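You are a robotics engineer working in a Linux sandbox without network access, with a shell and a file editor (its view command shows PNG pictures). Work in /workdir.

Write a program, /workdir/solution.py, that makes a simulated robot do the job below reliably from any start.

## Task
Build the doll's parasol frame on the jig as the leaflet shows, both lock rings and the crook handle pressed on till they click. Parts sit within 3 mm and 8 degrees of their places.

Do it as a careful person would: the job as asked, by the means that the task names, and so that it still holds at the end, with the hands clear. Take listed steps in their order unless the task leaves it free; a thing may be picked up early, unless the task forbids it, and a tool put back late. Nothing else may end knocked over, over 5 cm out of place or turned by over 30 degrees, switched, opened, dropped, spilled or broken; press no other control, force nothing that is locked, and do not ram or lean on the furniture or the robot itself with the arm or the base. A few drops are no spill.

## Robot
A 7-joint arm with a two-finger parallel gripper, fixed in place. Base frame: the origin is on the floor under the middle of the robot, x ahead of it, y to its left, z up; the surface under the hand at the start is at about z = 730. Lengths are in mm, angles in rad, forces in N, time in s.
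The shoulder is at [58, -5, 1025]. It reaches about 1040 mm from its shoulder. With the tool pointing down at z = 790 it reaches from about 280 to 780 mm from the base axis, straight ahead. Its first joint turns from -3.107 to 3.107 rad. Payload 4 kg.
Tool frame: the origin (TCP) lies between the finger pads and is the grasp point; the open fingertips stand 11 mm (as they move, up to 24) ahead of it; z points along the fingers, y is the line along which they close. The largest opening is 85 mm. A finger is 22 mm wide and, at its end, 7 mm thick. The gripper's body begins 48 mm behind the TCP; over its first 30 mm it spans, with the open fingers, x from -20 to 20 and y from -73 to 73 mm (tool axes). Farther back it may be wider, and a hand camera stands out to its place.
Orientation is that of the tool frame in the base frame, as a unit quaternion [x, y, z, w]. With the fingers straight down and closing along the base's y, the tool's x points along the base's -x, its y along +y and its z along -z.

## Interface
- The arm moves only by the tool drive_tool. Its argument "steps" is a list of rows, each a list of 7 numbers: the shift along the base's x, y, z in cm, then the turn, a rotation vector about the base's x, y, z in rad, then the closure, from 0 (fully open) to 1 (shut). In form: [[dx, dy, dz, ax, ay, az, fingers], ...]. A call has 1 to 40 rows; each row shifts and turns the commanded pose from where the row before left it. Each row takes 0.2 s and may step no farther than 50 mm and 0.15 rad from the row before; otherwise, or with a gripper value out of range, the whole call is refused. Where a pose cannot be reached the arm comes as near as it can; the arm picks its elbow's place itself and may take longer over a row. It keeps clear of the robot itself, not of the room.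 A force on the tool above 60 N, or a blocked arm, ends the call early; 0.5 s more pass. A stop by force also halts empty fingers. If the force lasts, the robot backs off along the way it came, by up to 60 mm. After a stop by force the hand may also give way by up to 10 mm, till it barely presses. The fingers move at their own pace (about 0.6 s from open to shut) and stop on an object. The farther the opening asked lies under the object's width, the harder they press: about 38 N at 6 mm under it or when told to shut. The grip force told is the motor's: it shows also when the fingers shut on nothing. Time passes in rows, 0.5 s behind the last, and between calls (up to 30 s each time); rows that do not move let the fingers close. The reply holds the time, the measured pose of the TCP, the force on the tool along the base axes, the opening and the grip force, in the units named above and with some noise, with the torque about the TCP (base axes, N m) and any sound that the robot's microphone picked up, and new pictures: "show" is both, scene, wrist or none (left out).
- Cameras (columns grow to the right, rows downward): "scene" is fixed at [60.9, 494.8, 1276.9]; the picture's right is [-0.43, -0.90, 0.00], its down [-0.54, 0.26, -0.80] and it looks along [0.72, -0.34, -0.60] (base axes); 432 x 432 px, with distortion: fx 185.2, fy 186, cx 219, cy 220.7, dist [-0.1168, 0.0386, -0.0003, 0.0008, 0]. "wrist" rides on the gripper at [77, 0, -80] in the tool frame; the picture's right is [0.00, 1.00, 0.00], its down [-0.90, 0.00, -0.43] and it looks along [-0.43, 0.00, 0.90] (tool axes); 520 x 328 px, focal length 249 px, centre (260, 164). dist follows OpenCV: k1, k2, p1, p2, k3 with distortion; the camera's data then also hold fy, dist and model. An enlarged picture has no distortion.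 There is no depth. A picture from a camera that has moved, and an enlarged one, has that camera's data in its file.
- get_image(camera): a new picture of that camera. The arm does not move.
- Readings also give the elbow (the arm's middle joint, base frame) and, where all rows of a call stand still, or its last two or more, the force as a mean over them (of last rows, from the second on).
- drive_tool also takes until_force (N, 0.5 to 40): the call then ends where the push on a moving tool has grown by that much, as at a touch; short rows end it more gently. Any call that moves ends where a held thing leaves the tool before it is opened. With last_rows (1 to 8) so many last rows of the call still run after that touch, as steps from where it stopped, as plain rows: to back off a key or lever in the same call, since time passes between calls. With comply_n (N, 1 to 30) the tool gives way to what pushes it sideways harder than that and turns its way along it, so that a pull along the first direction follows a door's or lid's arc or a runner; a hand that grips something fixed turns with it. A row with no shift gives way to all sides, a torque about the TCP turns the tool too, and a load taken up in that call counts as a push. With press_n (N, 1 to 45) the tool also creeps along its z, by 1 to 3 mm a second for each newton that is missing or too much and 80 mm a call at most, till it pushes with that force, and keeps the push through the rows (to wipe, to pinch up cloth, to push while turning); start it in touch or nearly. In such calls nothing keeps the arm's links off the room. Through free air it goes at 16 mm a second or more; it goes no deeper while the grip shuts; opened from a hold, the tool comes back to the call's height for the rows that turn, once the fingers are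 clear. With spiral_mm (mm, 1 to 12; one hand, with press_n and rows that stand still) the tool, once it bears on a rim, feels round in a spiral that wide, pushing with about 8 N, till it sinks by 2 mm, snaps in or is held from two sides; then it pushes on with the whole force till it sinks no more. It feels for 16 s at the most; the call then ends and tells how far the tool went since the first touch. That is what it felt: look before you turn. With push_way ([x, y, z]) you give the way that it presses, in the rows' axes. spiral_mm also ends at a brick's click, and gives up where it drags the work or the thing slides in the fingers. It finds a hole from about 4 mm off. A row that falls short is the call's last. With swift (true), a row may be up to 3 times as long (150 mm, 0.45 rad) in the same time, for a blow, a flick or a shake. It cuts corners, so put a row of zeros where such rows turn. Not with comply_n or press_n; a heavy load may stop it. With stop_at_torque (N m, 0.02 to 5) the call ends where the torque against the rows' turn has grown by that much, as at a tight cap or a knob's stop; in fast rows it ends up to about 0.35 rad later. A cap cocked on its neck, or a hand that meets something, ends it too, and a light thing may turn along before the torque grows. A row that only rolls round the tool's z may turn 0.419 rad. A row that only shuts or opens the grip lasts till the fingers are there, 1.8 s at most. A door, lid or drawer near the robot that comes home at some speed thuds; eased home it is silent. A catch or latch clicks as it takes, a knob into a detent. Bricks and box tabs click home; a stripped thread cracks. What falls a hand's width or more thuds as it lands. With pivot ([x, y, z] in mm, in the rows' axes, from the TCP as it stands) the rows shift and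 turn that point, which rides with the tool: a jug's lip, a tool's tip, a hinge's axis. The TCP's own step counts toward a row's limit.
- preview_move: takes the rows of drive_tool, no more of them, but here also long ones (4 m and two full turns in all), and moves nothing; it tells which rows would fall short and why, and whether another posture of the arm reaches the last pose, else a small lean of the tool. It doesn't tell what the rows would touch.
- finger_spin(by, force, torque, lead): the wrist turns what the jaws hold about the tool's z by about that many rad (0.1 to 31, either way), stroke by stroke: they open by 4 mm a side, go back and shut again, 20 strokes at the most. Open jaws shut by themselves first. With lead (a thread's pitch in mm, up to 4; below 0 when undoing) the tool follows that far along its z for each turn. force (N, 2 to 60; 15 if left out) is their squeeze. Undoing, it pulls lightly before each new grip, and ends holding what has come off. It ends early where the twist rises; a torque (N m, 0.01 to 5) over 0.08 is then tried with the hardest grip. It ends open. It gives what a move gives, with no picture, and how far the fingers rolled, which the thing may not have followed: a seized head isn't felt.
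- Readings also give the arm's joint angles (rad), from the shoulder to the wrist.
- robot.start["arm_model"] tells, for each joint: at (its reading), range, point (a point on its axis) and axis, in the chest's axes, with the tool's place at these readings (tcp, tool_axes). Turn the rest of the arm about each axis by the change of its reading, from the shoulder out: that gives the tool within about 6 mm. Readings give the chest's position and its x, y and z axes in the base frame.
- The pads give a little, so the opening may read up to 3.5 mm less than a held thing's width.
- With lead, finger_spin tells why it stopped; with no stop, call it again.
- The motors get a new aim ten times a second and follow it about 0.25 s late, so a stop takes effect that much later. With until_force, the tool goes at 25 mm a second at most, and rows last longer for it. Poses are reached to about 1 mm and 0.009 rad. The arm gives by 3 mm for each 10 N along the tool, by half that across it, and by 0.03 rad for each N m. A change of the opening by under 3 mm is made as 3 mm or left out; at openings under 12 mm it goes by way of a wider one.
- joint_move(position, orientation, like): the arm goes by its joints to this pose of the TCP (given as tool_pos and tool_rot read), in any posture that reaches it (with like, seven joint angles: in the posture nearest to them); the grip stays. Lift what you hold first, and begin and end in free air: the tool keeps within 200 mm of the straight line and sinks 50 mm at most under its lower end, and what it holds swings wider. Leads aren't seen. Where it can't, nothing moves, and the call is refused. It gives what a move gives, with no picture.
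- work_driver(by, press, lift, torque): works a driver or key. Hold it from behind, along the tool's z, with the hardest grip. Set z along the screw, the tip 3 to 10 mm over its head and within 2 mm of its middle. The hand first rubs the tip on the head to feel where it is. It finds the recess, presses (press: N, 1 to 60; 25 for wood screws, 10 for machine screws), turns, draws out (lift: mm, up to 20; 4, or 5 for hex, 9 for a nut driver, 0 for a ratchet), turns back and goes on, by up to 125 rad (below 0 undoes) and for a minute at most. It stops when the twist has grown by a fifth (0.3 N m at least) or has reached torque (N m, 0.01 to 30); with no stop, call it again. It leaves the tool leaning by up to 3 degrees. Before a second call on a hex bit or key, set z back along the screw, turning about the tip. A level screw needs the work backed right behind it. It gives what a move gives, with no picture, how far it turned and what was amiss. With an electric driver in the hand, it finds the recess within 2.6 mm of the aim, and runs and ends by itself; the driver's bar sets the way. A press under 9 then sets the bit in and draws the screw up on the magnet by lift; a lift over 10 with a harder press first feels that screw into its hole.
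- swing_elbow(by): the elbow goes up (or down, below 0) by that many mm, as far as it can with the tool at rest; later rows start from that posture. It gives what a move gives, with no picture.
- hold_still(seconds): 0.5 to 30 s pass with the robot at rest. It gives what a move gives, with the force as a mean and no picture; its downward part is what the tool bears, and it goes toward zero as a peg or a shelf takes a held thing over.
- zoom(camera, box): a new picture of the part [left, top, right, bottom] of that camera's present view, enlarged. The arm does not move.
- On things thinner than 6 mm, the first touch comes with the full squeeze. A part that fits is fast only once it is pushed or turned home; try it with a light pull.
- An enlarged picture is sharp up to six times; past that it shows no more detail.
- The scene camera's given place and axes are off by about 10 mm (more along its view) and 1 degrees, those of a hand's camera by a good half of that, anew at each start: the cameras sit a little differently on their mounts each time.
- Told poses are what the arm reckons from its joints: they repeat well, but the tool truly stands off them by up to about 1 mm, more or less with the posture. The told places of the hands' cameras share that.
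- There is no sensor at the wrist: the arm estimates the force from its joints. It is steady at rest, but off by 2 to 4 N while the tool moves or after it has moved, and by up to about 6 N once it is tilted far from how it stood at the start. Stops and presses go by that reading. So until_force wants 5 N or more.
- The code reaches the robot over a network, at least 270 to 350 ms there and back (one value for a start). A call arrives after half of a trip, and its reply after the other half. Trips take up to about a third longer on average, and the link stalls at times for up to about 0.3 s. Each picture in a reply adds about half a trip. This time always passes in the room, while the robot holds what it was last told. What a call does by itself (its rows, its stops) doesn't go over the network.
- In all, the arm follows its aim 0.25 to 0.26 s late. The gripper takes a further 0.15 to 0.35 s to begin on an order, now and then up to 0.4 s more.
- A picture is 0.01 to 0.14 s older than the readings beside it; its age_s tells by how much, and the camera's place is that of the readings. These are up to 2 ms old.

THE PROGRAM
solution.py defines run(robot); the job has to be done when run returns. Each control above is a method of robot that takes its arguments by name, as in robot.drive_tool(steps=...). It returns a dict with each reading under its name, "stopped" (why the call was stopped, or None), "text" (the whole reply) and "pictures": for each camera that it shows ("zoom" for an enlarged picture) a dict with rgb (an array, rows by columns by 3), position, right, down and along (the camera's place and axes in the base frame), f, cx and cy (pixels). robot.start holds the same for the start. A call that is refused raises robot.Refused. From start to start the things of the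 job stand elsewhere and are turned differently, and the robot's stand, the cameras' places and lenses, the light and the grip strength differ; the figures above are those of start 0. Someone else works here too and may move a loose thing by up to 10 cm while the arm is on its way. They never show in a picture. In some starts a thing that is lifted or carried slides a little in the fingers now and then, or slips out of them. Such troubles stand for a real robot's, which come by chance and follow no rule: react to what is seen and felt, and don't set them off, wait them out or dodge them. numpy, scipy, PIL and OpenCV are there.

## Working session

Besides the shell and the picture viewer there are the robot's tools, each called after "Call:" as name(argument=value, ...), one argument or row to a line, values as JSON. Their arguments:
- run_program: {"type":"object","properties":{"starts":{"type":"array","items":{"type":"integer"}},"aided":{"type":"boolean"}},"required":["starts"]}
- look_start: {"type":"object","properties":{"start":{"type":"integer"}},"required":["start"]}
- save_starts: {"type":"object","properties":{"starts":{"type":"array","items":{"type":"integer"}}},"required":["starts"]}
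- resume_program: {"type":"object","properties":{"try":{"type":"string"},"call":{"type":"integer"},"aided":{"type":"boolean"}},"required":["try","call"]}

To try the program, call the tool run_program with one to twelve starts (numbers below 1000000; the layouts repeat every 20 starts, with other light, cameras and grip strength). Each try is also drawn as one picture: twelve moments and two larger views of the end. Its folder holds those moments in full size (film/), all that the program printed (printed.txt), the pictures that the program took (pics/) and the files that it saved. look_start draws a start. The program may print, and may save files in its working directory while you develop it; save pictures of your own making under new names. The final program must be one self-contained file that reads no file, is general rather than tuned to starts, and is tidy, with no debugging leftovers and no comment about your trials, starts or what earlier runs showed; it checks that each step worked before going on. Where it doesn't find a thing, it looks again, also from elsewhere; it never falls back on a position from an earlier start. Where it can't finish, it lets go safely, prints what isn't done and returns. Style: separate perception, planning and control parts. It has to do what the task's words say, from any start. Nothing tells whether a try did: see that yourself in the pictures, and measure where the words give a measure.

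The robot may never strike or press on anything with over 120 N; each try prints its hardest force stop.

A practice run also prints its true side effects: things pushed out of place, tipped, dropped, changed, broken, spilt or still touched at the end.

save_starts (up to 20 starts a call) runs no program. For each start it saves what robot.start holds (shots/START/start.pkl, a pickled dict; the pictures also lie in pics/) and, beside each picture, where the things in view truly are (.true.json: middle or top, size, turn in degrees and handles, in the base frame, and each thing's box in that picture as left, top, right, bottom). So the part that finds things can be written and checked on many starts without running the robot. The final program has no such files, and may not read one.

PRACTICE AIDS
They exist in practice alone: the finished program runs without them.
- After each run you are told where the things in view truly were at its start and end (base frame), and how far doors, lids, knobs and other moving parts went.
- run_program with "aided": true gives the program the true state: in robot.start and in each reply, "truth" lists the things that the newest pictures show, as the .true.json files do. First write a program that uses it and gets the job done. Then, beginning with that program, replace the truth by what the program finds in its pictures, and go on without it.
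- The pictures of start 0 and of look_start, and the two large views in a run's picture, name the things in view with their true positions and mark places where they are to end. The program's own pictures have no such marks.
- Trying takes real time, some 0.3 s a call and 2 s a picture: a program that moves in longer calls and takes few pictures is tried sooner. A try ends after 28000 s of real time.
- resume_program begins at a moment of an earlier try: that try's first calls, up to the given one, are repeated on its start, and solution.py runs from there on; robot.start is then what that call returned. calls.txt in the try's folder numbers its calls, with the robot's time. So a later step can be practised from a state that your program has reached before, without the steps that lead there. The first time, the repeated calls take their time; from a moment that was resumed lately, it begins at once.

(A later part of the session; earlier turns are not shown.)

```bash
cd /workdir; cat src/30_finding.py; 
```

```text
# ======================================================================================
# Perception: finding things
# ======================================================================================

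LEVEL_STEP = 7.0
COLOUR_WEIGHT = 0.35
FIXTURE_SCORE = 0.45


class Chart:
    """A square of the table as the views show it, redrawn as from straight above in cells."""

    def __init__(self, views, middle, half, cell):
        self.views, self.cell = views, cell
        steps = np.arange(-int(half / cell), int(half / cell)) * cell
        self.places = np.stack(np.meshgrid(steps, steps), -1) + middle[:2]
        self.masks = [view.uncovered() for view in views]
        self.slopes = functools.cache(self._slopes)

    def mapping(self, view, height, finer=1):
        """The homography from the cells at this height, each split so many times, to the view's pixels."""
        size = self.cell / finer
        x, y = self.places[0, 0] - (self.cell - size) / 2
        return view.matrix @ inverse(view.camera)[:3] @ [[size, 0, x], [0, size, y], [0, 0, TABLE_Z + height], [0, 0, 1]]

    def warped(self, view, image, height, finer=1):
        size = finer * len(self.places)
        return cv2.warpPerspective(image, self.mapping(view, height, finer), (size, size),
                                   flags=cv2.INTER_LINEAR | cv2.WARP_INVERSE_MAP)

    def blurred(self, view, image, share):
        """The view's image, blurred over this share of a cell."""
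        scale = view.focal / (view.eye[2] - TABLE_Z)
        return cv2.GaussianBlur(image, (0, 0), max(share * self.cell * scale, 0.3))

    def mean(self, masked_images, heights, quorum):
        """For the cells at each height, the mean of the views' images; it fades where under a quorum shows them."""
        total = 0
        for view, (image, mask) in zip(self.views, masked_images):
            both = self.blurred(view, np.dstack([image * mask, mask]), 0.35)
            total = total + np.array([self.warped(view, both, height) for height in heights])
        return total[..., 0] / np.maximum(total[..., 1], quorum)

    def colours(self, colour, height):
        return self.mean([(view.likeness(colour), mask) for view, mask in zip(self.views, self.masks)], [height], 0.5)[0]

    def _slopes(self, level):
        """For eight directions, how well an edge across that direction shows in each cell at this level."""
        total = 0
        for view, mask in zip(self.views, self.masks):
            tone = self.warped(view, self.blurred(view, view.tone, 0.3), level * LEVEL_STEP, 2)
            shown = cv2.erode(self.warped(view, mask, level * LEVEL_STEP), np.ones((5, 5)))
            dx, dy = cv2.Scharr(tone, -1, 1, 0) / 32, cv2.Scharr(tone, -1, 0, 1) / 32
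            xx, yy, xy = (dx * dx).sum(2), (dy * dy).sum(2), (dx * dy).sum(2)
            strength, angle = (xx + yy) / (xx + yy + 0.25 ** 2), 0.5 * np.arctan2(2 * xy, xx - yy)
            maps = np.array([cv2.resize(strength * np.cos(angle - k * np.pi / 8) ** 8, shown.shape, interpolation=cv2.INTER_AREA)
                             for k in range(8)], np.float32)
            total = total + (maps - maps.mean(0)) * shown / len(self.views)
        return total

    def footprint(self, points, grown=0.0):
        """The cells that the convex outline of these points covers."""
        mask = np.zeros(self.places.shape[:2], np.uint8)
        outline = cv2.convexHull(np.round(16 * (points[:, :2] - self.places[0, 0]) / self.cell).astype(np.int32))
        cv2.fillConvexPoly(mask, outline, 1, shift=4)
        if grown:
            cv2.polylines(mask, [outline], True, 1, 2 * round(grown / self.cell), shift=4)
        return mask

    def find_fixture(self, fixture):
        """The score and the pose with which the fixture's patch best covers its colour, with table top around it."""
        colours = self.colours(fixture.colour, fixture.level) - self.colours(TABLE_TOP, fixture.level)
        stencil, matches = Chart([], np.zeros(2), norm(fixture.patch).max() + 40, self.cell), []
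        for yaw in np.arange(0, 2 * np.pi / fixture.turns, 2.5 * DEG):
            patch, whole = apply(turn_z(yaw), fixture.patch), apply(turn_z(yaw), fixture.shape.corners)
            inside = stencil.footprint(patch)
            around = stencil.footprint(patch, 20) & ~inside & ~stencil.footprint(whole)
            score = cv2.filter2D(colours, -1, inside / inside.sum() - around / around.sum(), borderType=cv2.BORDER_CONSTANT)
            matches.append((score.max() / 2, level_pose([*self.places.reshape(-1, 2)[score.argmax()], TABLE_Z], yaw)))
        return max(matches, key=lambda match: match[0])

    def table(self):
        """The cells of the table top, with all that stands on it."""
        bare = cv2.morphologyEx((self.colours(TABLE_TOP, 0) > 0.6).astype(np.uint8), cv2.MORPH_OPEN, np.ones((3, 3)))
        _, labels, stats, _ = cv2.connectedComponentsWithStats(bare)
        large = np.flatnonzero(stats[1:, cv2.CC_STAT_AREA] * self.cell ** 2 > 100 ** 2) + 1
        return cv2.erode(self.footprint(self.places[np.isin(labels, large)]) if len(large) else bare, np.ones((3, 3)))

    def read(self, values, points):
        """Values that are given for the cells, at these points."""
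        return map_coordinates(values, ((points[:, :2] - self.places[0, 0]) / self.cell).T[::-1], order=1)

    def inland(self, points):
        """How far these points are from the table's edge."""
        return self.read(self._edge_distances, points) * self.cell

    def _edge_distances(self):
        return cv2.distanceTransform(self.table, cv2.DIST_L2, 5)

    def table_in(self, view):
        """The view's pixels that look onto the table."""
        return cv2.warpPerspective(self.table.astype(np.float32), self.mapping(view, 0), tuple(view.size))

    def spots(self, kind, clues):
        """The likeliest places of a part, with their scores, by the clues in each view."""
        heights = np.arange(4, 100 if isinstance(kind, Rod) else STICK_TOP + 20, LEVEL_STEP)
        size = min(kind.radius / 2, 12) / self.cell
        blobs = np.array([(cv2.GaussianBlur(layer, (0, 0), size) - cv2.GaussianBlur(layer, (0, 0), 3 * size)) * (1 - height / 700)
                          for layer, height in zip(self.mean(clues, heights, 1.8), heights)])
        spots = []
        while len(spots) < 8 and blobs.max() > 0.015:
            level, row, column = np.unravel_index(blobs.argmax(), blobs.shape)
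            place = np.r_[self.places[row, column], TABLE_Z + heights[level]]
            spots.append((blobs.max(), place))
            for layer, height in zip(blobs, heights):
                for view in self.views:
                    along = place + (view.eye - place) * (height - heights[level]) / (view.eye[2] - place[2])
                    cell = np.round((along[:2] - self.places[0, 0]) / self.cell).astype(int)
                    cv2.circle(layer, tuple(cell.tolist()), round((kind.radius + 15) / self.cell), 0, -1)
        return spots

    def scan(self, shape, pose, yaws, count):
        """For each yaw, the score and pose of the best match of a shape that lies as in the pose, anywhere."""
        points, angles = edges_from_above(shape, pose, count)
        levels = np.round((points[:, 2] - TABLE_Z) / LEVEL_STEP).astype(int)
        reach = int(norm(points[:, :2]).max() / self.cell) + 2
        size = len(self.places) - 2 * reach
        matches = []
        for yaw in yaws:
            cells = np.round(apply(turn_z(yaw), points)[:, :2] / self.cell).astype(int) + reach
            ways = np.round((angles + yaw) * 8 / np.pi).astype(int) % 8
            total = np.zeros((size, size), np.float32)
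            for (x, y), way, level in zip(cells, ways, levels):
                total += self.slopes(level)[way, y:y + size, x:x + size]
            y, x = np.unravel_index(total.argmax(), total.shape)
            matches.append((total[y, x] / len(points), shift(*self.places[y + reach, x + reach]) @ turn_z(yaw) @ pose))
        return matches


def edges_from_above(shape, pose, count):
    """So many points on the edges that show from above, and the bearings of the edges' normals."""
    eye = apply(inverse(pose), pose[:3, 3] + 1e4 * UP)
    edges = shape.outline(eye)
    along = np.diff(apply(pose, edges), axis=1)[:, 0]
    ends = np.cumsum(norm(along[:, :2]) * (np.abs(along[:, 2]) < 2 * norm(along[:, :2])))
    marks = (np.arange(6 * count) + 0.5) * ends[-1] / (6 * count)
    which = np.searchsorted(ends, marks)
    points = edges[which, 1] - ((ends[which] - marks) / norm(along[which, :2]))[:, None] * np.diff(edges[which], axis=1)[:, 0]
    keep = np.flatnonzero(~shape.hides(points, eye, -0.02))
    keep = keep[np.linspace(0, len(keep) - 1, count).astype(int)]
    return apply(pose, points[keep]), bearing(along[which[keep]].T) + np.pi / 2


def clues_in(view, kind, known, within=1):
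    """How much each pixel hints at a missing part, and the mask of the pixels that can tell: those of known things
    with its colour can't. Its brass, or any odd colour, counts only off all known things; thin seams don't count."""
    oddness = np.maximum(1 - sum(map(view.likeness, (TABLE_TOP, WOOD, BLUE))), 0)
    slight = sum(view.likeness(colour) for colour, _, _ in kind.paint[1:]) + 0.15 * oddness
    hints = np.minimum(view.likeness(kind.colour) + slight * view.uncovered(known), 1.15)
    alike = [body for body in known if not isinstance(body, Part) or any(paint[0] == kind.colour for paint in body.kind.paint)]
    return cv2.morphologyEx(hints, cv2.MORPH_OPEN, np.ones((2, 2))), view.uncovered(alike) * within


def colour_match(kind, pose, views, others=()):
    """How well the views show the part's colours where it would be, from 0 to 1; hidden points count as a half."""
    match = 0.0
    for colour, points, weight in kind.paint:
        points, values = apply(pose, points), [0.5]
        for view in views:
            pixels = view.project(points)
            shown = view.frames(pixels)
            if others:
                shown[shown] = ~view.hidden(points[shown], others)
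            values += list(view.likeness(colour)[tuple(np.round(pixels[shown]).astype(int).T[::-1])])
        match += weight * np.mean(values)
    return match


def judge(part, views, others, reach):
    """Fits the part to the views, and tells how well its edges and its colours agree with them."""
    others = [other for other in others if other is not part]
    fit(views, [part], others, reach * views[0].scale_at(part.middle))
    return part.score + COLOUR_WEIGHT * colour_match(part.kind, part.pose, views, others)


def find_bar(kind, views, clues, place):
    """The two ends of the straight line near the place along which the views best show the rod's colours."""
    chart, rise = Chart(views, place, kind.tip + 15, 2.0), 2.5
    heights = np.arange(max(place[2] - TABLE_Z - 60, 1), place[2] - TABLE_Z + 60, rise)
    volume = chart.mean(clues, heights, 1.8)
    origin, scale = np.r_[chart.places[0, 0], TABLE_Z + heights[0]], np.array([chart.cell, chart.cell, rise])
    points = origin + scale * np.argwhere(volume >= 0.7 * volume.max())[:, ::-1]
    random, length = np.random.default_rng(0), 2 * kind.radius
    first, second = points[random.integers(len(points), size=(2, 6000))]
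    ends = first[:, None] + unit(second - first)[:, None] * length * ([[0], [1]] - random.random((len(first), 1, 1)))
    for scatter in (3, 2, 1.2, 0.6, 0):
        middles, along = ends.mean(1, keepdims=True), unit(np.diff(ends, axis=1))
        samples = middles + along * length * np.linspace(-0.5, 0.5, 40)[:, None]
        scores = map_coordinates(volume, ((samples - origin) / scale).T[::-1], order=1).mean(0)
        scores *= (norm(along[:, 0]) > 0.5) * np.exp(-(np.maximum(norm(middles[:, 0] - place) - length / 2, 0) / 30) ** 2)
        best = samples[np.argsort(-scores)[:30]][:, [0, -1]]
        ends = np.repeat(best, 30, 0) + scatter * random.normal(size=(900, 2, 3))
    return best[0]


def poses_on_bar(kind, ends):
    """The ways in which a rod may lie between two ends: either way round, and rolled by any angle."""
    rolls = np.arange(0, 360 if kind.flip_height is None else 180, 22.5) * DEG
    return [(0.0, level_pose(ends.mean(0), bearing(along)) @ turn_y(-np.arcsin(along[2])) @ turn_x(roll) @ shift(-kind.middle[0]))
            for along in (unit(ends[1] - ends[0]), unit(ends[0] - ends[1])) for roll in rolls]


def poses_near(kind, views, place):
    """Poses, with their scores, in which the part's edges match the views: on the table or at about the place's height."""
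    cell = 1.0 + kind.radius / 60
    chart = Chart(views, place, 1.7 * kind.radius + 24, cell)
    yaws = np.arange(0, 2 * np.pi, min(15 * DEG, 2 * cell / kind.radius) if kind.turns == 1 else 15 * DEG)
    matches = []
    for lie in kind.lies:
        support = place[2] - TABLE_Z - apply(lie, kind.middle)[2]
        for level in {max(round(support / LEVEL_STEP) + step, 0) for step in (-2, 0, 2)} | ({0} if support < 30 else set()):
            matches += chart.scan(kind.shape, raised(lie, TABLE_Z + level * LEVEL_STEP), yaws, 70)
    return sorted(matches, key=lambda match: -match[0])[:300]


def best_trial(kind, poses, views, others):
    """The part fitted from the best of these poses, and how well it agrees with the views."""
    slack = slack_for(kind, (3, 2, 2, 0.25, 0.03, 0.03) if isinstance(kind, Rod) else (4, 4, 4, 0.12, 0.12, 0.12))
    results = []
    for pose in poses:
        trial = Part(kind.shape, pose, slack, kind=kind)
        worth = judge(trial, views, others, 2.5)
        sunk = max(TABLE_Z - apply(trial.pose, kind.shape.corners)[:, 2].min(), 0)
        trial.pose = raised(trial.pose, sunk)
        results.append((trial, worth - 0.02 * sunk ** 2))
    return max(results, key=lambda result: result[1] + 0.01 * result[0].evidence)


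def mistakable(kind):
    """Sets of moves, in the part's frame, to poses that may be mistaken for the true one."""
    def about_middle(vector):
        return shift(*kind.middle) @ turn(vector) @ shift(*-kind.middle)

    if isinstance(kind, Rod):
        slides = [shift(x) for x in np.arange(-24, 25, 4)]
        rolls = [turn_x(roll * DEG) for roll in range(0, 360 if kind.flip_height is None else 180, 30)]
        return slides + [about_middle(np.pi * UP) @ slide for slide in slides], rolls, slides[5:8]
    tilts = [about_middle(angle * DEG * axis) for angle in (-14, 14) for axis in np.eye(3)[:2 + (kind.turns > 0)]]
    flips = [about_middle([np.pi, 0, 0])] * (kind.flip_height is None)
    return [np.eye(4), *flips, *tilts], [np.eye(4), *tilts]


def polish(part, views, others):
    """The part in the pose near its present one that agrees best with the views; None if they don't show it."""
    for moves in mistakable(part.kind):
        part, worth = best_trial(part.kind, [part.pose @ move for move in moves], views, others)
    return part if worth > part.kind.agreement else None


def locate(kind, views, place, others):
    """The part as the close views show it near this place, lying in any way; None if they don't show it."""
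    if isinstance(kind, Rod):
        clues = [clues_in(view, kind, [other for other in others if isinstance(other, Part)]) for view in views]
        matches = poses_on_bar(kind, find_bar(kind, views, clues, place))
    else:
        matches = poses_near(kind, views, place)
    poses = []
    for _, pose in sorted(matches, key=lambda match: -match[0] - COLOUR_WEIGHT * colour_match(kind, match[1], views)):
        if len(poses) < 10 and all(isinstance(kind, Rod) or apart(kind, pose, other) > 5 for other in poses):
            poses.append(pose)
    part, worth = best_trial(kind, poses, views, others)
    return part if worth > 0.7 * kind.agreement else None


def follow_up(part, view, others):
    """Fits a part that may have slid a little on what it lies on. Tells whether the view shows it."""
    slack = sliding_slack(part, part.pose[2, :3], 2, 0.07)
    slides = (0, 5, -5, 10, -10) if isinstance(part.kind, Rod) else (0,)
    trials = [Part(part.shape, part.pose @ shift(slide), slack, kind=part.kind) for slide in slides]
    worths = [judge(trial, [view], [other for other in others if other is not part], 3) for trial in trials]
    best = np.argmax(worths - 0.004 * np.abs(slides))
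    part.pose = trials[best].pose
    return worths[best] > part.kind.agreement


def follow_in_hand(part, view, others, width):
    """Fits a held part that may have slid or turned between the pads."""
    scale, across = view.scale_at(view.tool[:3, 3]), part.pose[1, :3]
    spin = slack_for(part.kind, (0, 0, 0, 0, 0, 0 if isinstance(part.kind, Rod) else 0.1))
    part.slack = sliding_slack(part, across, 0.5, 0.005, 0.3) + spin
    loose, pads = sliding_slack(part, across, 4, 0.15) + spin, shift(z=fingertip(width) - 4)

    def slid(moves):
        return [shift(x, 0, z) @ pads @ turn_y(angle) @ inverse(pads) @ part.pose for x, z, angle in moves]

    near = slid([(0, 0, 0), (4, 0, 0), (-4, 0, 0), (0, 5, 0), (0, -4, 0)]), loose
    if part.kind is STRETCHER:  # The camera looks at its thin side, where only a slide along it shows well.
        near = [part.pose @ shift(x) for x in (0, 4, -4, 8, -8)], part.slack + (1.5, 0, 0, 0, 0, 0)
    far = slid(itertools.product((-8, 0, 8), (0, 5, 10), (-0.35, -0.17, 0, 0.17, 0.35))), loose
    moved = Body(part.shape, part.pose, in_hand=True)
    for poses, slack in (near, far):
        if moved.score < 0.45:
            moved.slack = slack
            best_fit([view], moved, poses, others, 2.5 * scale)
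    fit([view], [part], others, 0.8 * scale)
    if moved.score > part.score + 0.05:
        part.pose = moved.pose


def slack_for(kind, slack):
    """Round parts show no turn about their axis."""
    return np.array(slack, float) * [1, 1, 1, 1, 1, kind.turns > 0]


def sliding_slack(part, normal, slide, spin, firm=0.5):
    """The slack of a part that can slide on a plane and turn on it; the plane's normal is in the part's frame."""
    return slack_for(part.kind, np.r_[slide + (firm - slide) * normal ** 2, 0.01 + spin * np.abs(normal)])


def apart(kind, first, second):
    """How far a part's points must move to get from one pose to the other, or to a twin of it."""
    sizes = np.ptp(kind.shape.corners, axis=0) / 2
    marks = kind.middle + np.vstack([np.diag(sizes), -np.diag(sizes)])
    if not kind.turns:
        marks = kind.middle + kind.radius * np.array([UP, -UP])
    return min(norm(apply(first, marks) - apply(second @ twin, marks)).max() for twin in kind.twins)
```

```bash
cd /workdir; cat src/20_fitting.py; cat dev/hooks.py dev/ev.sh
```

```text
# ======================================================================================
# Perception: pictures and the fitting of shapes to them
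# ======================================================================================

NOMINAL_MOUNT = shift(77, 0, -80) @ turn_y(-25.45 * DEG) @ turn_z(np.pi / 2)
TABLE_CAST = 0.11
PIXEL_MIDDLE = 0.5
FINGER_MARGIN = 1.0
SAMPLES_PER_VIEW = 60
CHANCE_SCORE = 0.25


class Lens:
    """The hand's camera: its told place on the tool, how it truly stands off that, and the table's tone in it."""

    def __init__(self):
        self.told_places = []
        self.pose = np.eye(4)
        self.table_tone = None

    @property
    def told(self):
        return nudged(NOMINAL_MOUNT, np.median(self.told_places, 0))

    def note(self, tool, picture):
        self.told_places.append(twist_between(tool @ NOMINAL_MOUNT, told_camera(picture)))

    def balance(self, views):
        """Takes the green table top in these views as the measure of all colours."""
        tones = np.vstack([view.logs[::3, ::3].reshape(-1, 3) for view in views])
        green = (tones[:, 0] > 4) & (tones[:, 1:].max(1) < 0.02) & (np.abs(tones[:, 1:].sum(1) + 2 * TABLE_CAST) < 0.14)
        self.table_tone = np.median(tones[green] if green.any() else tones, 0)


def told_camera(picture):
    pose = shift(*picture["position"])
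    pose[:3, :3] = Rotation.from_matrix(np.c_[picture["right"], picture["down"], picture["along"]]).as_matrix()
    return pose


class View:
    """A picture of the hand's camera, without distortion."""

    def __init__(self, picture, lens, opening):
        self.focal, self.centre = picture["f"], np.array([picture["cx"], picture["cy"]], float)
        self.matrix = np.vstack([np.c_[self.focal * np.eye(2), self.centre - PIXEL_MIDDLE], UP])
        self.rgb = np.ascontiguousarray(picture["rgb"])
        if picture.get("dist") is not None and np.any(picture["dist"]):
            bent = self.matrix @ np.diag([1, picture.get("fy", self.focal) / self.focal, 1])
            self.rgb = cv2.undistort(self.rgb, bent, np.asarray(picture["dist"], float), None, self.matrix)
        self.size = np.array(self.rgb.shape[1::-1])
        self.lens, self.tool = lens, told_camera(picture) @ inverse(lens.told)
        self.mount = lens.told
        self.fingers = [Body(shape(round(opening)), np.eye(4), in_hand=True) for shape in (pads_shape, links_shape)]
        self.tone = cv2.GaussianBlur(np.sqrt(self.rgb.astype(np.float32) + 6), (0, 0), 0.8)
        self.noise = 0.02 + float(np.median(norm(np.diff(self.tone[::4], axis=1))))
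        self._likeness = {}

    @property
    def camera(self):
        return self.tool @ self.mount @ self.lens.pose

    @property
    def eye(self):
        return self.camera[:3, 3]

    @property
    def logs(self):
        """Logarithms of each pixel's brightness, and of its red and its blue over its green."""
        red, green, blue = np.log(cv2.GaussianBlur(self.rgb.astype(np.float32), (0, 0), 0.6) + 4).transpose(2, 0, 1)
        return np.dstack([(red + green + blue) / 3, red - green, blue - green])

    def tint(self):
        """Each pixel's brightness against the table top, and its hue and chroma with the light's cast taken out."""
        brightness, red, blue = (self.logs - self.lens.table_tone).transpose(2, 0, 1)
        return brightness, np.arctan2(red - TABLE_CAST, TABLE_CAST - blue), np.hypot(red - TABLE_CAST, TABLE_CAST - blue)

    def likeness(self, colour):
        """How well each pixel has the colour, from 0 to 1. Where the red is burnt out, warm colours look yellower and paler."""
        if colour not in self._likeness:
            (brightness, hue, chroma), (shades, hues, chromas) = self.tint, colour
            burnt = self.rgb[..., 0] > 248
            offs = (np.maximum(shades[0] - brightness, brightness - shades[1]) / 0.15,
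                    (np.abs(wrap(hue - np.mean(hues) * DEG + 0.25 * burnt)) - np.ptp(hues) * DEG / 2 - 0.25 * burnt)
                    * chroma / (0.008 + 0.015 * chroma),
                    np.maximum(chromas[0] - chroma * (1 + 0.5 * burnt), chroma - chromas[1]) / (0.02 + 0.05 * chroma))
            self._likeness[colour] = np.exp(-0.5 * sum(np.maximum(off, 0) ** 2 for off in offs)).astype(np.float32)
        return self._likeness[colour]

    def uncovered(self, bodies=()):
        """The pixels that look well down, past the fingers and the given bodies."""
        grid = np.dstack(np.meshgrid(*(np.linspace(0, size, 12) for size in self.size)))
        mask = (cv2.resize(self.rays(grid)[..., 2], tuple(self.size)) < -0.3).astype(np.uint8)
        for body in [*bodies, *self.fingers]:
            pose = self.pose_of(body)
            for _, corners in body.shape.solids:
                corners = apply(pose, corners)
                corners = corners[apply(inverse(self.camera), corners)[:, 2] > 5]
                if len(corners):
                    outline = cv2.convexHull(np.round(np.clip(self.project(corners), -4000, 4000)).astype(np.int32))
                    cv2.fillConvexPoly(mask, outline, 0)
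                    cv2.polylines(mask, [outline], True, 0, 1 + round(2.5 * min(self.scale_at(corners[0]), 6)))
        return mask.astype(np.float32)

    def pose_of(self, body):
        return self.tool @ body.pose if body.in_hand else body.pose

    def project(self, points):
        local = apply(inverse(self.camera), points)
        return self.centre + self.focal * local[..., :2] / np.maximum(local[..., 2:], 1.0) - PIXEL_MIDDLE

    def rays(self, pixels):
        flat = (np.asarray(pixels, float) + PIXEL_MIDDLE - self.centre) / self.focal
        return unit(np.concatenate([flat, np.ones_like(flat[..., :1])], -1) @ self.camera[:3, :3].T)

    def scale_at(self, point):
        """Pixels for each mm at that point."""
        return self.focal / max(apply(inverse(self.camera), point)[2], 20.0)

    def frames(self, pixels, border=2):
        return np.all((pixels >= border) & (pixels <= self.size - 1 - border), -1)

    def hidden(self, points, bodies, margin=0.4):
        """Which points the fingers or the given bodies, grown by the margin, hide."""
        hidden = np.zeros(len(points), bool)
        for body in [*bodies, *self.fingers]:
            back = inverse(self.pose_of(body))
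            grown = max(margin, FINGER_MARGIN) if body in self.fingers else margin
            hidden |= body.shape.hides(apply(back, points), apply(back, self.eye), grown)
        return hidden

    def edge_samples(self, body, others=(), spacing=5.0, border=2):
        """Points on the body's visible edges (own frame), their pixels and the edges' normals there."""
        pose = self.pose_of(body)
        eye = apply(inverse(pose), self.eye)
        edges = body.shape.outline(eye)
        lengths = norm(np.diff(self.project(apply(pose, edges)), axis=1)[:, 0])
        ends = np.cumsum(np.minimum(lengths, 1500))
        marks = np.arange(spacing / 2, ends[-1], spacing)
        which = np.searchsorted(ends, marks)
        part = 1 - (ends[which] - marks) / np.minimum(lengths[which], 1500)
        along = edges[which, 1] - edges[which, 0]
        points = edges[which, 0] + part[:, None] * along
        pixels = self.project(apply(pose, points))
        keep = np.flatnonzero(self.frames(pixels, border))
        keep = keep[~body.shape.hides(points[keep], eye)]
        keep = keep[~self.hidden(apply(pose, points[keep]), [other for other in others if other is not body], -0.12)]
        tangents = unit(self.project(apply(pose, points[keep] + 0.01 * unit(along[keep]))) - pixels[keep])
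        return points[keep], pixels[keep], tangents[:, ::-1] * [1, -1]

    def steps(self, pixels, normals, reach):
        """The brightness or colour steps along each normal: their offsets and their strengths (0 to 1)."""
        offsets = np.arange(-reach - 2, reach + 3, dtype=np.float32)
        profile = 0
        for aside in (-1.5, 0, 1.5):
            start = pixels + aside * normals[:, ::-1] * [1, -1]
            grid = (start[:, None] + offsets[None, :, None] * normals[:, None]).astype(np.float32)
            profile = profile + cv2.remap(self.tone, grid, None, cv2.INTER_LINEAR, borderMode=cv2.BORDER_REPLICATE)
        slope = norm(profile[:, 2:] - profile[:, :-2]) / 6
        before, middle, after = slope[:, :-2], slope[:, 1:-1], slope[:, 2:]
        peak = (middle >= before) & (middle > after)
        where = offsets[2:-2] + 0.5 * (before - after) / np.minimum(before - 2 * middle + after, -1e-6) * peak
        strength = peak * middle ** 2 / (middle ** 2 + (3 * self.noise) ** 2) * (middle > 1.2 * self.noise)
        best = np.argsort(-middle * peak, 1)[:, :6]
        return np.take_along_axis(where, best, 1), np.take_along_axis(strength, best, 1)


def pixel_rates(view, body, points, normals):
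    """How far the samples move along their normals as the body and as the camera is nudged."""
    to_camera = inverse(view.camera) @ view.pose_of(body)
    local = apply(to_camera, points)
    across = np.c_[normals, -np.sum(normals * local[:, :2], 1) / local[:, 2]] * view.focal / local[:, 2:]
    own = across @ to_camera[:3, :3]
    return np.c_[own, np.cross(points, own)], -np.c_[across, np.cross(local, across)]


def fit(views, bodies, others=(), reach=8.0, lens_slack=None, wobble=0.0, finest=1.0):
    """Moves the bodies until their edges lie on those in the pictures, and scores each from 0 to 1.

    reach is how far off (pixels) they may be at first. With lens_slack the camera's place on the hand is
    fitted too; with wobble (mm) so is each picture's place, which may be about that far from the told one.
    """
    lens = views[0].lens
    movers = [*bodies, *([lens] if lens_slack is not None else [])]
    slack = np.concatenate([body.slack for body in bodies] + [lens_slack] * (lens_slack is not None)
                           + [np.r_[[wobble] * 3, [wobble / 600] * 3]] * len(views))
    free = slack > 0
    origins, told = [mover.pose for mover in movers], [view.tool @ view.mount for view in views]
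    total = np.zeros(len(slack))
    rounds = max(int(np.ceil(np.log2(max(reach / finest, 1)))), 1)
    for width in [*np.geomspace(reach / 1.5, finest, rounds + 1), finest]:
        rates, places, strengths, shares, owners = [], [], [], [], []
        for v, view in enumerate(views):
            for b, body in enumerate(bodies):
                points, pixels, normals = view.edge_samples(body, [*others, *bodies], 4.0 + width)
                if not len(points):
                    continue
                rate = np.zeros((len(points), len(slack)))
                rate[:, 6 * b:6 * b + 6], by_camera = pixel_rates(view, body, points, normals)
                if lens_slack is not None:
                    rate[:, 6 * len(bodies):6 * len(movers)] = by_camera
                if not body.in_hand:
                    rate[:, 6 * (len(movers) + v):6 * (len(movers) + v + 1)] = by_camera
                where, strength = view.steps(pixels, normals, int(2.5 * width) + 1)
                rates.append(rate[:, free] * slack[free])
                places.append(where)
                strengths.append(strength)
                shares.append(np.full(len(points), min(1.0, SAMPLES_PER_VIEW / len(points))))
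                owners.append(np.full(len(points), b))
        if not rates:
            for body in bodies:
                body.score = body.evidence = 0.0
            break
        rates, places, strengths, shares, owners = map(np.concatenate, (rates, places, strengths, shares, owners))
        step, so_far = np.zeros(free.sum()), total[free] / slack[free]
        for _ in range(8):
            likeness = strengths * np.exp(-0.5 * ((places - (rates @ step)[:, None]) / width) ** 2)
            support = likeness.sum(1)
            aim = (likeness * places).sum(1) / np.maximum(support, 1e-9)
            weight = shares * support / (support + 0.25) / (0.6 * width) ** 2
            normal = rates.T @ (rates * weight[:, None]) + np.eye(len(step))
            step = np.linalg.solve(normal, rates.T @ (weight * aim) - so_far)
        total[free] += step * slack[free]
        for k, (mover, origin) in enumerate(zip(movers, origins)):
            mover.pose = nudged(origin, total[6 * k:6 * k + 6])
        if wobble:
            for k, (view, place) in enumerate(zip(views, told), len(movers)):
                view.tool = nudged(place @ lens.pose, total[6 * k:6 * k + 6]) @ inverse(view.mount @ lens.pose)
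        for b, body in enumerate(bodies):
            mine = owners == b
            body.score = float(likeness[mine].max(1).sum() / (mine.sum() + 5))
            body.evidence = (body.score - CHANCE_SCORE) * np.sqrt(mine.sum())


def best_fit(views, body, poses, others, reach):
    """Fits the body from each of the poses, and leaves it at the one with the most evidence."""
    others = [other for other in others if other is not body]
    trials = [Body(body.shape, pose, body.slack, body.in_hand) for pose in poses]
    for trial in trials:
        fit(views, [trial], others, reach)
    best = max(trials, key=lambda trial: trial.evidence)
    body.pose, body.score, body.evidence = best.pose, best.score, best.evidence
    return trials


# ---------------- dev hooks ----------------
import pickle, time, re, sys
np.set_printoptions(precision=2, suppress=True, linewidth=200)
_log = open('log.txt', 'a', buffering=1)
def dlog(*a): _log.write(' '.join(map(str, a)) + '\n')
def D6(a, b): return twist_between(a, b) * [1, 1, 1, 57.3, 57.3, 57.3]
class Spy:
    def __init__(s, robot): s._r = robot; s.n = 0; s.t = 0; s.truth = None
    def __getattr__(s, name):
        f = getattr(s._r, name)
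        if name in ('start', 'Refused'): return f
        def g(**kw):
            r = f(**kw); s.n += 1
            s.truth = r.get('truth')
            if 'tool_pos' in r:
                known = ('time', 'tool_pos', 'tool_rot', 'force', 'moment', 'width', 'gripper_force', 'joint angles', 'elbow', 'chest', 'stopped in')
                extra = [l for l in r['text'].split('\n') if l and not l.startswith(known) and not l.startswith(('truth', 'joints allow', 'mean force'))]
                st = kw.get('steps'); s.t = r['time']
                top = ' up%.0f' % (10 * np.cumsum(np.array(st)[:, 2]).max()) if st else ''
                dlog('  #%d %.1fs %s%s%s %s pos %s F %s w %.1f %s %s' % (s.n, r['time'], name, len(st) if st else '', top, {k: v for k, v in kw.items() if k not in ('steps', 'position', 'orientation', 'like')} or '', np.array(r['tool_pos']), np.array(r['force']), r['width'], (r['stopped'] or '').split(';')[0], ' | '.join(extra)[:200]))
            return r
        return g
_fit = fit; _nfit = [0]
def _name(b):
    if getattr(b, 'kind', None): return b.kind.name.replace(' ', '')
    return {id(f.shape): f.name.replace(' ', '') for f in [*FIXTURES, *KIT]}.get(id(b.shape), 'body')
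def _draw(v, bodies, others):
    im = (255 * (v.rgb[..., ::-1] / 255.) ** 0.75).astype(np.uint8).copy()
    for b in bodies:
        pts, px, n = v.edge_samples(b, [*bodies, *others], 4)
        if not len(pts): continue
        w, s = v.steps(px, n, 3); ok = (s * np.exp(-0.5 * w ** 2)).max(1) > 0.3
        for p, o in zip(np.round(px).astype(int), ok): im[p[1], p[0]] = (0, 255, 0) if o else (255, 0, 255)
    return im
def _save(views, bodies, others, caller):
    for k, v in enumerate(views):
        cv2.imwrite('f%03d%s_%s_%s.jpg' % (_nfit[0], 'abcdefghijklmnop'[k] if len(views) > 1 else '', caller, _name(bodies[0])), _draw(v, bodies, [o for o in others if o not in bodies]), [1, 92])
def fit(views, bodies, others=(), *a, **kw):
    caller = sys._getframe(1).f_code.co_name
    before = [b.pose for b in bodies]; out = _fit(views, bodies, others, *a, **kw)
    if caller in ('best_fit', 'judge', 'follow_in_hand'): return out
    _nfit[0] += 1
    dlog('fit%d %s' % (_nfit[0], caller), *['%s %.2f d %s' % (_name(b), b.score, D6(p, b.pose)) for b, p in zip(bodies, before)])
    if caller == 'sight': dlog('    in hand off grip', D6(inverse(BUILDER[0].grip.pose), bodies[0].pose))
    if kw.get('lens_slack') is not None: dlog('  lens', D6(np.eye(4), views[0].lens.pose), 'told', D6(NOMINAL_MOUNT, views[0].lens.told))
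    _save(views, bodies, others, caller)
    return out
_judge = judge; _trials = []
def judge(part, views, others, reach):
    caller = sys._getframe(1).f_code.co_name; before = part.pose
    w = _judge(part, views, others, reach)
    if caller in ('best_trial', 'follow_up'): _trials.append((w, part)); return w
    if caller == 'shows': caller = sys._getframe(2).f_code.co_name
    _nfit[0] += 1
    dlog('fit%d %s %s worth %.2f edge %.2f d %s' % (_nfit[0], caller, _name(part), w, part.score, D6(before, part.pose)))
    if caller != 'review' or w < 0.7: _save(views, [part], others, caller)
    return w
_locate = locate
def locate(kind, views, place, others):
    _trials.clear(); t = time.process_time(); p = _locate(kind, views, place, others); _nfit[0] += 1
    _trials.sort(key=lambda t: -t[0]); b = p or _trials[0][1]
    dlog('fit%d locate %s %s mid %s up %s cpu %.1f |' % (_nfit[0], kind.name, 'FOUND' if p else 'none', b.middle, b.pose[2, :3], time.process_time() - t), *['%.2f/%.2f/%.0f%s' % (w, t.score, apart(kind, t.pose, b.pose), '*' * (t is p)) for w, t in _trials[:6]])
    _save(views, [b], others, 'locate')
    return p
_follow_up = follow_up
def follow_up(part, view, others):
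    _trials.clear(); before = part.pose; ok = _follow_up(part, view, others); _nfit[0] += 1
    dlog('fit%d take %s %s d %s |' % (_nfit[0], _name(part), ok, D6(before, part.pose)), *['%.2f' % w for w, t in _trials])
    _save([view], [part], others, 'take')
    return ok
_polish = polish
def polish(part, views, others):
    _trials.clear(); t = time.process_time(); p = _polish(part, views, others); _nfit[0] += 1
    _trials.sort(key=lambda t: -t[0]); b = p or _trials[0][1]
    dlog('fit%d polish %s %s mid %s up %s moved %.0f cpu %.1f |' % (_nfit[0], part.kind.name, 'FOUND' if p else 'none', b.middle, b.pose[2, :3], apart(b.kind, b.pose, part.pose), time.process_time() - t), *['%.2f/%.2f' % (w, t.score) for w, t in _trials[:1]], 'rival', *['%.2f/%.0f' % (w, apart(b.kind, t.pose, b.pose)) for w, t in _trials if apart(b.kind, t.pose, b.pose) > 3][:2])
    _save(views, [b], others, 'polish')
    return p
_best_fit = best_fit
def best_fit(views, body, poses, others, reach):
    caller = sys._getframe(1).f_code.co_name
    T = _best_fit(views, body, poses, others, reach)
    dlog('  best %s %s %.2f d %s |' % (caller, _name(body), body.score, D6(poses[len(poses) // 2 if len(poses) > 9 else 0], body.pose)), *['%.2f' % t.score for t in T[:6]])
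    return T
_picture = Arm.picture; _npic = [0]
def _pic(self, *a, **kw):
    aim = self.aim; v = _picture(self, *a, **kw); _npic[0] += 1
    dlog('  pic%d #%d zoom %.1f view-aim %s q %s' % (_npic[0], self.robot.n, v.focal / 249.1, v.tool[:3, 3] - aim[:3, 3], self.joints))
    B = BUILDER[0]; done = {id(p): LEAFLET_STEPS.index(s) for s, p in B.done.items()}
    state = [(_name(b), b.pose, b.in_hand, done.get(id(b))) for b in [*B.fixtures.values(), *B.parts]]
    cam = v.tool @ v.mount; L = self.lens
    pickle.dump(dict(png=cv2.imencode('.png', v.rgb)[1], f=v.focal, cx=v.centre[0], cy=v.centre[1], position=cam[:3, 3], right=cam[:3, 0], down=cam[:3, 1], along=cam[:3, 2], width=self.opening, lens=(L.pose, np.median(L.told_places, 0), L.table_tone), state=state, call=self.robot.n, truth=self.robot.truth, grip=B.grip and (B.grip.pose, B.grip.width, B.grip.play), asked=self.asked_opening), open('v%03d.pkl' % _npic[0], 'wb'))
    return v
Arm.picture = _pic
BUILDER = [None]
_init = Builder.__init__
def _binit(self, arm):
    BUILDER[0] = self; arm.robot = Spy(arm.robot); _init(self, arm)
Builder.__init__ = _binit
def _wrap(cls, name, describe):
    f = getattr(cls, name)
    def g(self, *a, **kw):
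        t = time.process_time(); d = describe(self, *a, **kw)
        if d is not None: dlog('>> %s %s' % (name, d))
        try: r = f(self, *a, **kw)
        except Exception as e:
            if not hasattr(e, 'told'): e.told = dlog('!! %s: %s' % (name, e if isinstance(e, (Setback, Impasse)) else __import__('traceback').format_exc()))
            raise
        if name in ('lower', 'press'): dlog('<< %s ended %.1f %s' % (name, r, self.arm.sounds))
        if name == 'advance' and d: dlog('<< advance cpu %.1f' % (time.process_time() - t))
        return r
    setattr(cls, name, g)
def _grip(g): return 'w %.1f at %s z %s cost %.1f%s' % (g.width, g.pose[:3, 3].round(), g.pose[:3, 2], g.cost, ' askew' * bool(g.settled))
_wrap(Builder, 'advance', lambda s: '========== %d %s' % (LEAFLET_STEPS.index(s.left[0]), s.left[0].kind.name) if s.left else None)
_wrap(Builder, 'take', lambda s, p, w, **k: '%s at %s up %s %s waycost %.1f%s' % (p.kind.name, p.middle.round(), p.pose[2, :3], _grip(w.grip), w.cost, ' EXIT %s' % w.exit[1].round() if len(w.exit) > 1 else ''))
for _n in ('set_down', 'recover', 'overview', 'inspect', 'let_go', 'track_jig', 'recheck', 'drag'): _wrap(Builder, _n, lambda s, *a, **k: '')
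for _n in ('lower', 'press', 'put'): _wrap(Builder, _n, lambda s, *a, **k: None)
_wrap(Builder, 'release', lambda s, t, p: 'at %s up %s tool z %s' % (p[:3, 3].round(), p[2, :3], t[:3, 2]))
_wrap(Builder, 'identify', lambda s, k, p: '%s %s' % (k.name, p.round().tolist()))
_wrap(Builder, 'forget', lambda s, p: '%s %s' % (p.kind.name, p.middle.round()))
_print = print
def print(*a): dlog('PRINT', *a); _print(*[str(x).replace('Setback: ', '').replace('the arm stopped on its way: ', '')[:60] for x in a])
#!/bin/bash
# ev.sh run from to : key events with line numbers
grep -n "PRINT\|=====\|locate\|polish\|forget\|>> take\|>> release\|lower ended\|let_go\|DROP\|push\|overview\|recheck\|set_down\|Traceback\|held thing\|False" runs/$1/log.txt | awk -F: -v a=${2:-0} -v b=${3:-99999} '$1>=a && $1<=b' | sed 's/  */ /g; s/\[ /[/g; s/>> advance =========//; s/>> //; s/Setback: //; s/cpu [0-9.]* //; s/\. / /g; s/\.\]/]/g; s/-0 /0 /g' | grep -v "^[0-9]*:!!.*Setback\|^[0-9]*:!! [a-z_]*: [a-z]" | cut -c1-${W:-135}
```

```bash
cd /workdir; cp -r src dev/src_026; ls runs | tail -14; W=170 dev/ev.sh 026_start18
```

```text
023_start6
024_start3
025_start11
025_start4
025_start5
025_start6
025_start8
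025_start9
026_start12
026_start13
026_start14
026_start16
026_start18
026_start19
1:overview 
43:fit6 locate notch FOUND mid [491.67 -71.9 753.53] up [0 0 1] | 1.10/0.77/0 1.10/0.76/0* 1.10/0.76/0 1.10/0.76/0 1.10/0.76/0 1.10/0.76/0
46:fit7 polish notch FOUND mid [491.77 -71.99 753.79] up [0 0 1] moved 0 | 1.05/0.80 rival 0.64/43 0.56/10
52:fit8 locate runner FOUND mid [428.99 -159.29 758.25] up [0.28 0.07 0.96] | 1.01/0.70/0* 1.01/0.70/0 1.01/0.70/0 0.69/0.42/6 0.67/0.40/6 0.52/0.26/45
55:fit9 polish runner FOUND mid [429.06 -159.35 758.23] up [0.28 0.07 0.96] moved 0 | 1.06/0.75 rival 0.68/6 0.68/6
61:fit10 locate tip cup FOUND mid [528.32 -275.31 736.64] up [0.01 0 1 ] | 1.07/0.77/0* 1.07/0.77/0 1.07/0.76/0 1.07/0.76/0 1.06/0.76/0 0.77/0.43/33
64:fit11 polish tip cup FOUND mid [528.18 -275.18 736.55] up [0 0 1] moved 0 | 0.96/0.66 rival 0.74/34
65:= 0 notch
66:take notch at [492 -72 754] up [0 0 1] w 21.0 at [7 0 42] z [-0.62 0 -0.79] cost 1.8 waycost 0.3
82:<< lower ended -0.4 []
83:release at [602 171 764] up [0 0 1] tool z [0 0.62 -0.79]
90:= 1 rib
91:take rib at [620 416 760] up [0 0 1] w 5.0 at [52 0 17] z [-0.07 0 -1 ] cost 0.0 waycost 0.8
106:<< lower ended 0.4 []
107:release at [602 155 774] up [-0.01 0 1 ] tool z [0.01 0.05 -1 ]
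114:= 2 rib
115:take rib at [619 450 760] up [0 0 1] w 5.0 at [50 0 17] z [0 0 -1] cost 0.0 waycost 0.8
130:<< lower ended -0.2 []
131:release at [616 163 774] up [-0.01 0 1 ] tool z [0.01 0.01 -1 ]
138:= 3 rib
139:take rib at [618 484 760] up [0 0 1] w 5.0 at [95 0 19] z [0.21 0 -0.98] cost 1.2 waycost 0.9
154:<< lower ended 2.3 []
155:release at [616 179 774] up [-0.01 0 1 ] tool z [0.15 0.11 -0.98]
162:= 4 rib
163:take rib at [616 518 760] up [0 0 1] w 5.0 at [90 0 19] z [0.37 0 -0.93] cost 1.2 waycost 1.2
184:<< lower ended 8.9 []
190:PRINT the robot refused a move: it found no way there; nothing moved
193:= 4 rib
201:<< lower ended 8.6 []
207:PRINT the robot refused a move: it found no way there; nothing moved
210:= 4 rib
218:<< lower ended 8.1 []
224:PRINT the robot refused a move: it found no way there; nothing moved
227:= 4 rib
235:<< lower ended 8.8 []
241:PRINT the robot refused a move: it found no way there; nothing moved
244:= 4 rib
252:<< lower ended 8.8 []
258:PRINT the robot refused a move: it found no way there; nothing moved
261:= 4 rib
269:<< lower ended 7.8 []
275:PRINT the robot refused a move: it found no way there; nothing moved
278:= 4 rib
286:<< lower ended 7.1 []
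292:PRINT the robot refused a move: it found no way there; nothing moved
295:= 4 rib
303:<< lower ended 8.3 []
309:PRINT the robot refused a move: it found no way there; nothing moved
310:PRINT Stopped: the robot refused a move: it found no way there; nothing moved
311:let_go 
315:forget rib [-21 -1 2]
318:PRINT Not done: rib, rib, rib, lock ring, sleeve, runner, stretcher, stretcher, stretcher, stretcher, stretcher, stretcher, lock ring, tip cup, collar, crook handle
```

```bash
cd /workdir; sed -n 138,210p runs/026_start18/log.txt | cut -c1-220; sed -n 310,320p runs/026_start18/log.txt | cut -c1-220
```

```text
>> advance ========== 3 rib
>> take rib at [618. 484. 760.] up [0. 0. 1.] w 5.0 at [95.  0. 19.] z [ 0.21 -0.   -0.98] cost 1.2 waycost 0.9
  #89 235.3s drive_tool20 up140  pos [640.4 483.8 812.7] F [-1.2 -0.5 -0.6] w 16.8  
  pic32 #90 zoom 1.6 view-aim [ 0.01 -0.33  0.28] q [ 0.77  1.22  0.08  0.52  0.06  1.24 -0.73]
fit21 take rib True d [ 0.85 -0.18  0.12 -0.48 -0.07 -0.01] | 1.23 1.23 1.21 1.11 1.05
  #91 237.3s drive_tool2 up0  pos [641.6 484.4 812.7] F [-0.1 -0.3  0.1] w 16.8  
  #92 239.9s drive_tool9 up-5 {'until_force': 8.0} pos [641.5 484.4 774.8] F [-0.5 -0.9  0.5] w 16.8  
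  #93 241.4s drive_tool1 up0  pos [641.6 484.5 775.1] F [-0.4 -0.9  0.6] w 4.8  
  #94 243.5s drive_tool6 up38  pos [641.2 484.2 814. ] F [ 0.  -0.9 -1.4] w 4.8  
  #95 247.4s drive_tool13 up2  pos [698.1 225.  815.8] F [-0.7 -1.3 -0.1] w 4.8  
  pic33 #96 zoom 1.5 view-aim [ 0.27 -0.28  1.31] q [ 0.25  0.95 -0.15  1.13  0.11  0.86  0.14]
  best follow_in_hand rib 0.85 d [ 0.02  0.12 -2.93 -0.61 -2.18  0.08] | 0.86 0.83 0.84 0.85 0.83
fit22 sight rib 0.84 d [ 0.06  0.05  0.02 -0.33 -0.38 -0.01] jig 0.67 d [ 0.09 -0.13  0.23  0.    0.    0.  ]
    in hand off grip [-0.05  0.28 -0.01 -0.87 -0.98  0.01]
  #97 249.6s drive_tool2 up0  pos [699.  225.2 815.2] F [-0.5 -1.9  0.2] w 4.8  
  #98 252.9s drive_tool12 up-5 {'until_force': 8.0} pos [699.9 225.4 793.4] F [-1.  -1.7  5.6] w 4.8  
<< lower ended 2.3 []
>> release at [616. 179. 774.] up [-0.01  0.    1.  ] tool z [ 0.15  0.11 -0.98]
  #99 254.1s drive_tool2 up4  pos [699.  225.8 793.7] F [ 0.9 -1.1  2.9] w 4.8  
  #100 255.4s drive_tool1 up0  pos [698.9 225.6 792.6] F [ 0.  -1.1  0.4] w 16.8  
  #101 257.2s drive_tool5 up38  pos [699.5 224.5 831.6] F [-1.  -1.1 -1.2] w 16.8  
  pic34 #102 zoom 1.6 view-aim [ 0.75 -0.56  0.47] q [ 0.24  0.95 -0.16  1.08  0.1   0.94  0.14]
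fit23 check_place rib worth 1.24 edge 0.92 d [-0.06 -0.11  0.49 -0.01 -0.03 -0.12]
<< advance cpu 2.2
>> advance ========== 4 rib
>> take rib at [616. 518. 760.] up [0. 0. 1.] w 5.0 at [90.  0. 19.] z [ 0.37 -0.   -0.93] cost 1.2 waycost 1.2
  #103 263.2s drive_tool9 up-1  pos [634.5 518.2 812.8] F [ 0.  -0.6  0.1] w 16.8  
  pic35 #104 zoom 1.6 view-aim [ 0.18  0.18 -0.37] q [ 0.9   1.17  0.2   0.69  0.1   1.02 -0.85]
fit24 take rib True d [ 0.93 -0.32  0.05 -0.67 -0.08 -0.02] | 1.21 1.21 1.04 1.08 0.98
  #105 265.2s drive_tool2 up0  pos [635.9 518.7 813. ] F [-0.4 -1.  -0.6] w 16.8  
  #106 267.9s drive_tool9 up-5 {'until_force': 8.0} pos [635.5 517.5 775. ] F [-0.2 -1.4 -0.3] w 16.8  
  #107 269.3s drive_tool1 up0  pos [635.6 517.4 775.4] F [-0.1 -1.5 -0.7] w 5.1  
  #108 271.4s drive_tool6 up38  pos [635.4 517.8 813.9] F [ 0.  -1.6 -1.3] w 4.8  
  #109 275.4s drive_tool13 up2  pos [602.4 275.9 815.8] F [-0.8 -0.6 -0.4] w 4.8  
  pic36 #110 zoom 1.5 view-aim [0.39 0.06 0.39] q [-0.07  1.   -0.72  1.35  0.31  0.82  1.04]
  best follow_in_hand rib 0.89 d [-1.07  1.07  3.78 -0.72 -1.58 -0.2 ] | 0.88 0.82 0.87 0.89 0.89
fit25 sight rib 0.89 d [-0.3   0.19  0.25 -0.4  -1.12 -0.06] jig 0.68 d [-0.23 -0.25  0.32  0.    0.    0.  ]
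    in hand off grip [-0.82  0.88  0.4  -0.88 -2.49 -0.16]
  #111 278.6s swing_elbow {'by': 300} pos [602.3 276.1 815.3] F [-1.5 -1.1  0. ] w 4.8  out of reach, approached as far as the arm can: row 1
  #112 280.3s drive_tool2 up-2  pos [603.7 277.2 811.1] F [-0.8 -0.9  0.8] w 4.8  
  pic37 #113 zoom 1.5 view-aim [ 0.53 -0.51  0.12] q [ 0.21  0.89 -0.19  1.33 -0.23  0.85  1.4 ]
  best follow_in_hand rib 0.84 d [-0.11  0.54  6.75 -0.5   1.82 -0.15] | 0.88 0.87 0.84 0.85 0.84
fit26 sight rib 0.88 d [-0.11  0.04  0.19 -0.27 -0.45 -0.01] jig 0.70 d [ 0.03 -0.13  0.25  0.    0.    0.  ]
    in hand off grip [-1.05  0.99  0.77 -1.49 -3.67 -0.15]
  #114 282.3s drive_tool2 up0  pos [602.7 278.2 810.6] F [-2.  -0.6  0.1] w 4.8  
  #115 285.0s drive_tool12 up-5 {'until_force': 8.0} pos [603.  278.1 795.6] F [-1.  -0.6  1. ] w 4.8 stopped in row 9: the force on the tool changed by as much as was asked 
<< lower ended 8.9 []
  #116 286.4s drive_tool3 up13  pos [602.  278.9 808.5] F [-0.2 -1.7 -1.5] w 4.8  
>> track_jig 
  #117 290.7s drive_tool14 up193  pos [ 586.5  197.  1000.7] F [-0.3 -0.5 -0.9] w 4.8  
  pic38 #118 zoom 1.6 view-aim [-0.69  1.23 -0.41] q [ 0.38  0.64 -0.11  1.11  0.21  1.4   1.59]
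!! track_jig: the robot refused a move: it found no way there; nothing moved
PRINT Setback: the robot refused a move: it found no way there; nothing moved
>> recover 
  #119 293.9s drive_tool5 up30  pos [ 586.   197.  1030.8] F [ 0.5 -1.4 -1. ] w 4.8  
>> advance ========== 4 rib
  #120 298.6s drive_tool18 up0  pos [601.5 278.6 807.6] F [-0.5 -1.8 -0.3] w 4.8  
  pic39 #121 zoom 1.4 view-aim [-1.11  0.61 -0.23] q [ 0.24  0.9  -0.15  1.32 -0.24  0.87  1.39]
  best follow_in_hand rib 0.86 d [ 0.13  0.28  7.33 -0.29  3.57 -0.11] | 0.88 0.87 0.87 0.87 0.86
fit27 sight rib 0.87 d [-0.09  0.03  0.14 -0.19 -0.12 -0.01] jig 0.66 d [-0.16 -0.15  0.3   0.    0.    0.  ]
    in hand off grip [-1.03  0.95  0.9  -1.8  -3.45 -0.14]
  #122 300.6s drive_tool2 up0  pos [603.4 278.8 808.1] F [-0.9 -1.7 -0.8] w 4.8  
  #123 303.3s drive_tool13 up-5 {'until_force': 8.0} pos [603.4 278.8 795.6] F [-0.5 -2.2  0.9] w 4.8 stopped in row 9: the force on the tool changed by as much as was asked 
<< lower ended 8.6 []
  #124 304.8s drive_tool3 up13  pos [602.  278.8 808.7] F [-0.7 -2.  -1. ] w 4.8  
>> track_jig 
  #125 308.9s drive_tool14 up192  pos [ 586.   196.4 1001.2] F [ 0.2 -1.3 -1.2] w 4.8  
  pic40 #126 zoom 1.6 view-aim [-1.16  1.02 -0.17] q [ 0.39  0.63 -0.09  1.13  0.2   1.38  1.6 ]
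!! track_jig: the robot refused a move: it found no way there; nothing moved
PRINT Setback: the robot refused a move: it found no way there; nothing moved
>> recover 
  #127 312.2s drive_tool5 up30  pos [ 586.   196.7 1030.7] F [ 1.1 -1.5 -0.5] w 4.8  
>> advance ========== 4 rib
PRINT Stopped: the robot refused a move: it found no way there; nothing moved
>> let_go 
  #175 427.6s drive_tool26 up-3  pos [ 500.6 -376.3  846.7] F [ 0.  -1.1 -0.1] w 4.8  
  #176 432.9s drive_tool23 up-4 {'until_force': 8.0} pos [ 500.7 -376.6  770.2] F [ 0.3 -1.6 -0.4] w 4.8 stopped in row 22: the force on the tool changed by as much as was asked 
  #177 434.4s drive_tool1 up0  pos [ 500.7 -376.6  770.4] F [ 0.2 -1.6 -0.3] w 20.1  
>> forget rib [-21.  -1.   2.]
  #178 436.3s drive_tool5 up38  pos [ 501.  -375.8  809.2] F [ 0.7 -2.  -1.4] w 20.1  
  #179 437.7s drive_tool3 up60  pos [ 501.3 -376.5  868.9] F [ 0.5 -1.9 -0.4] w 20.1  
PRINT Not done: rib, rib, rib, lock ring, sleeve, runner, stretcher, stretcher, stretcher, stretcher, stretcher, stretcher, lock ring, tip cup, collar, crook handle
```

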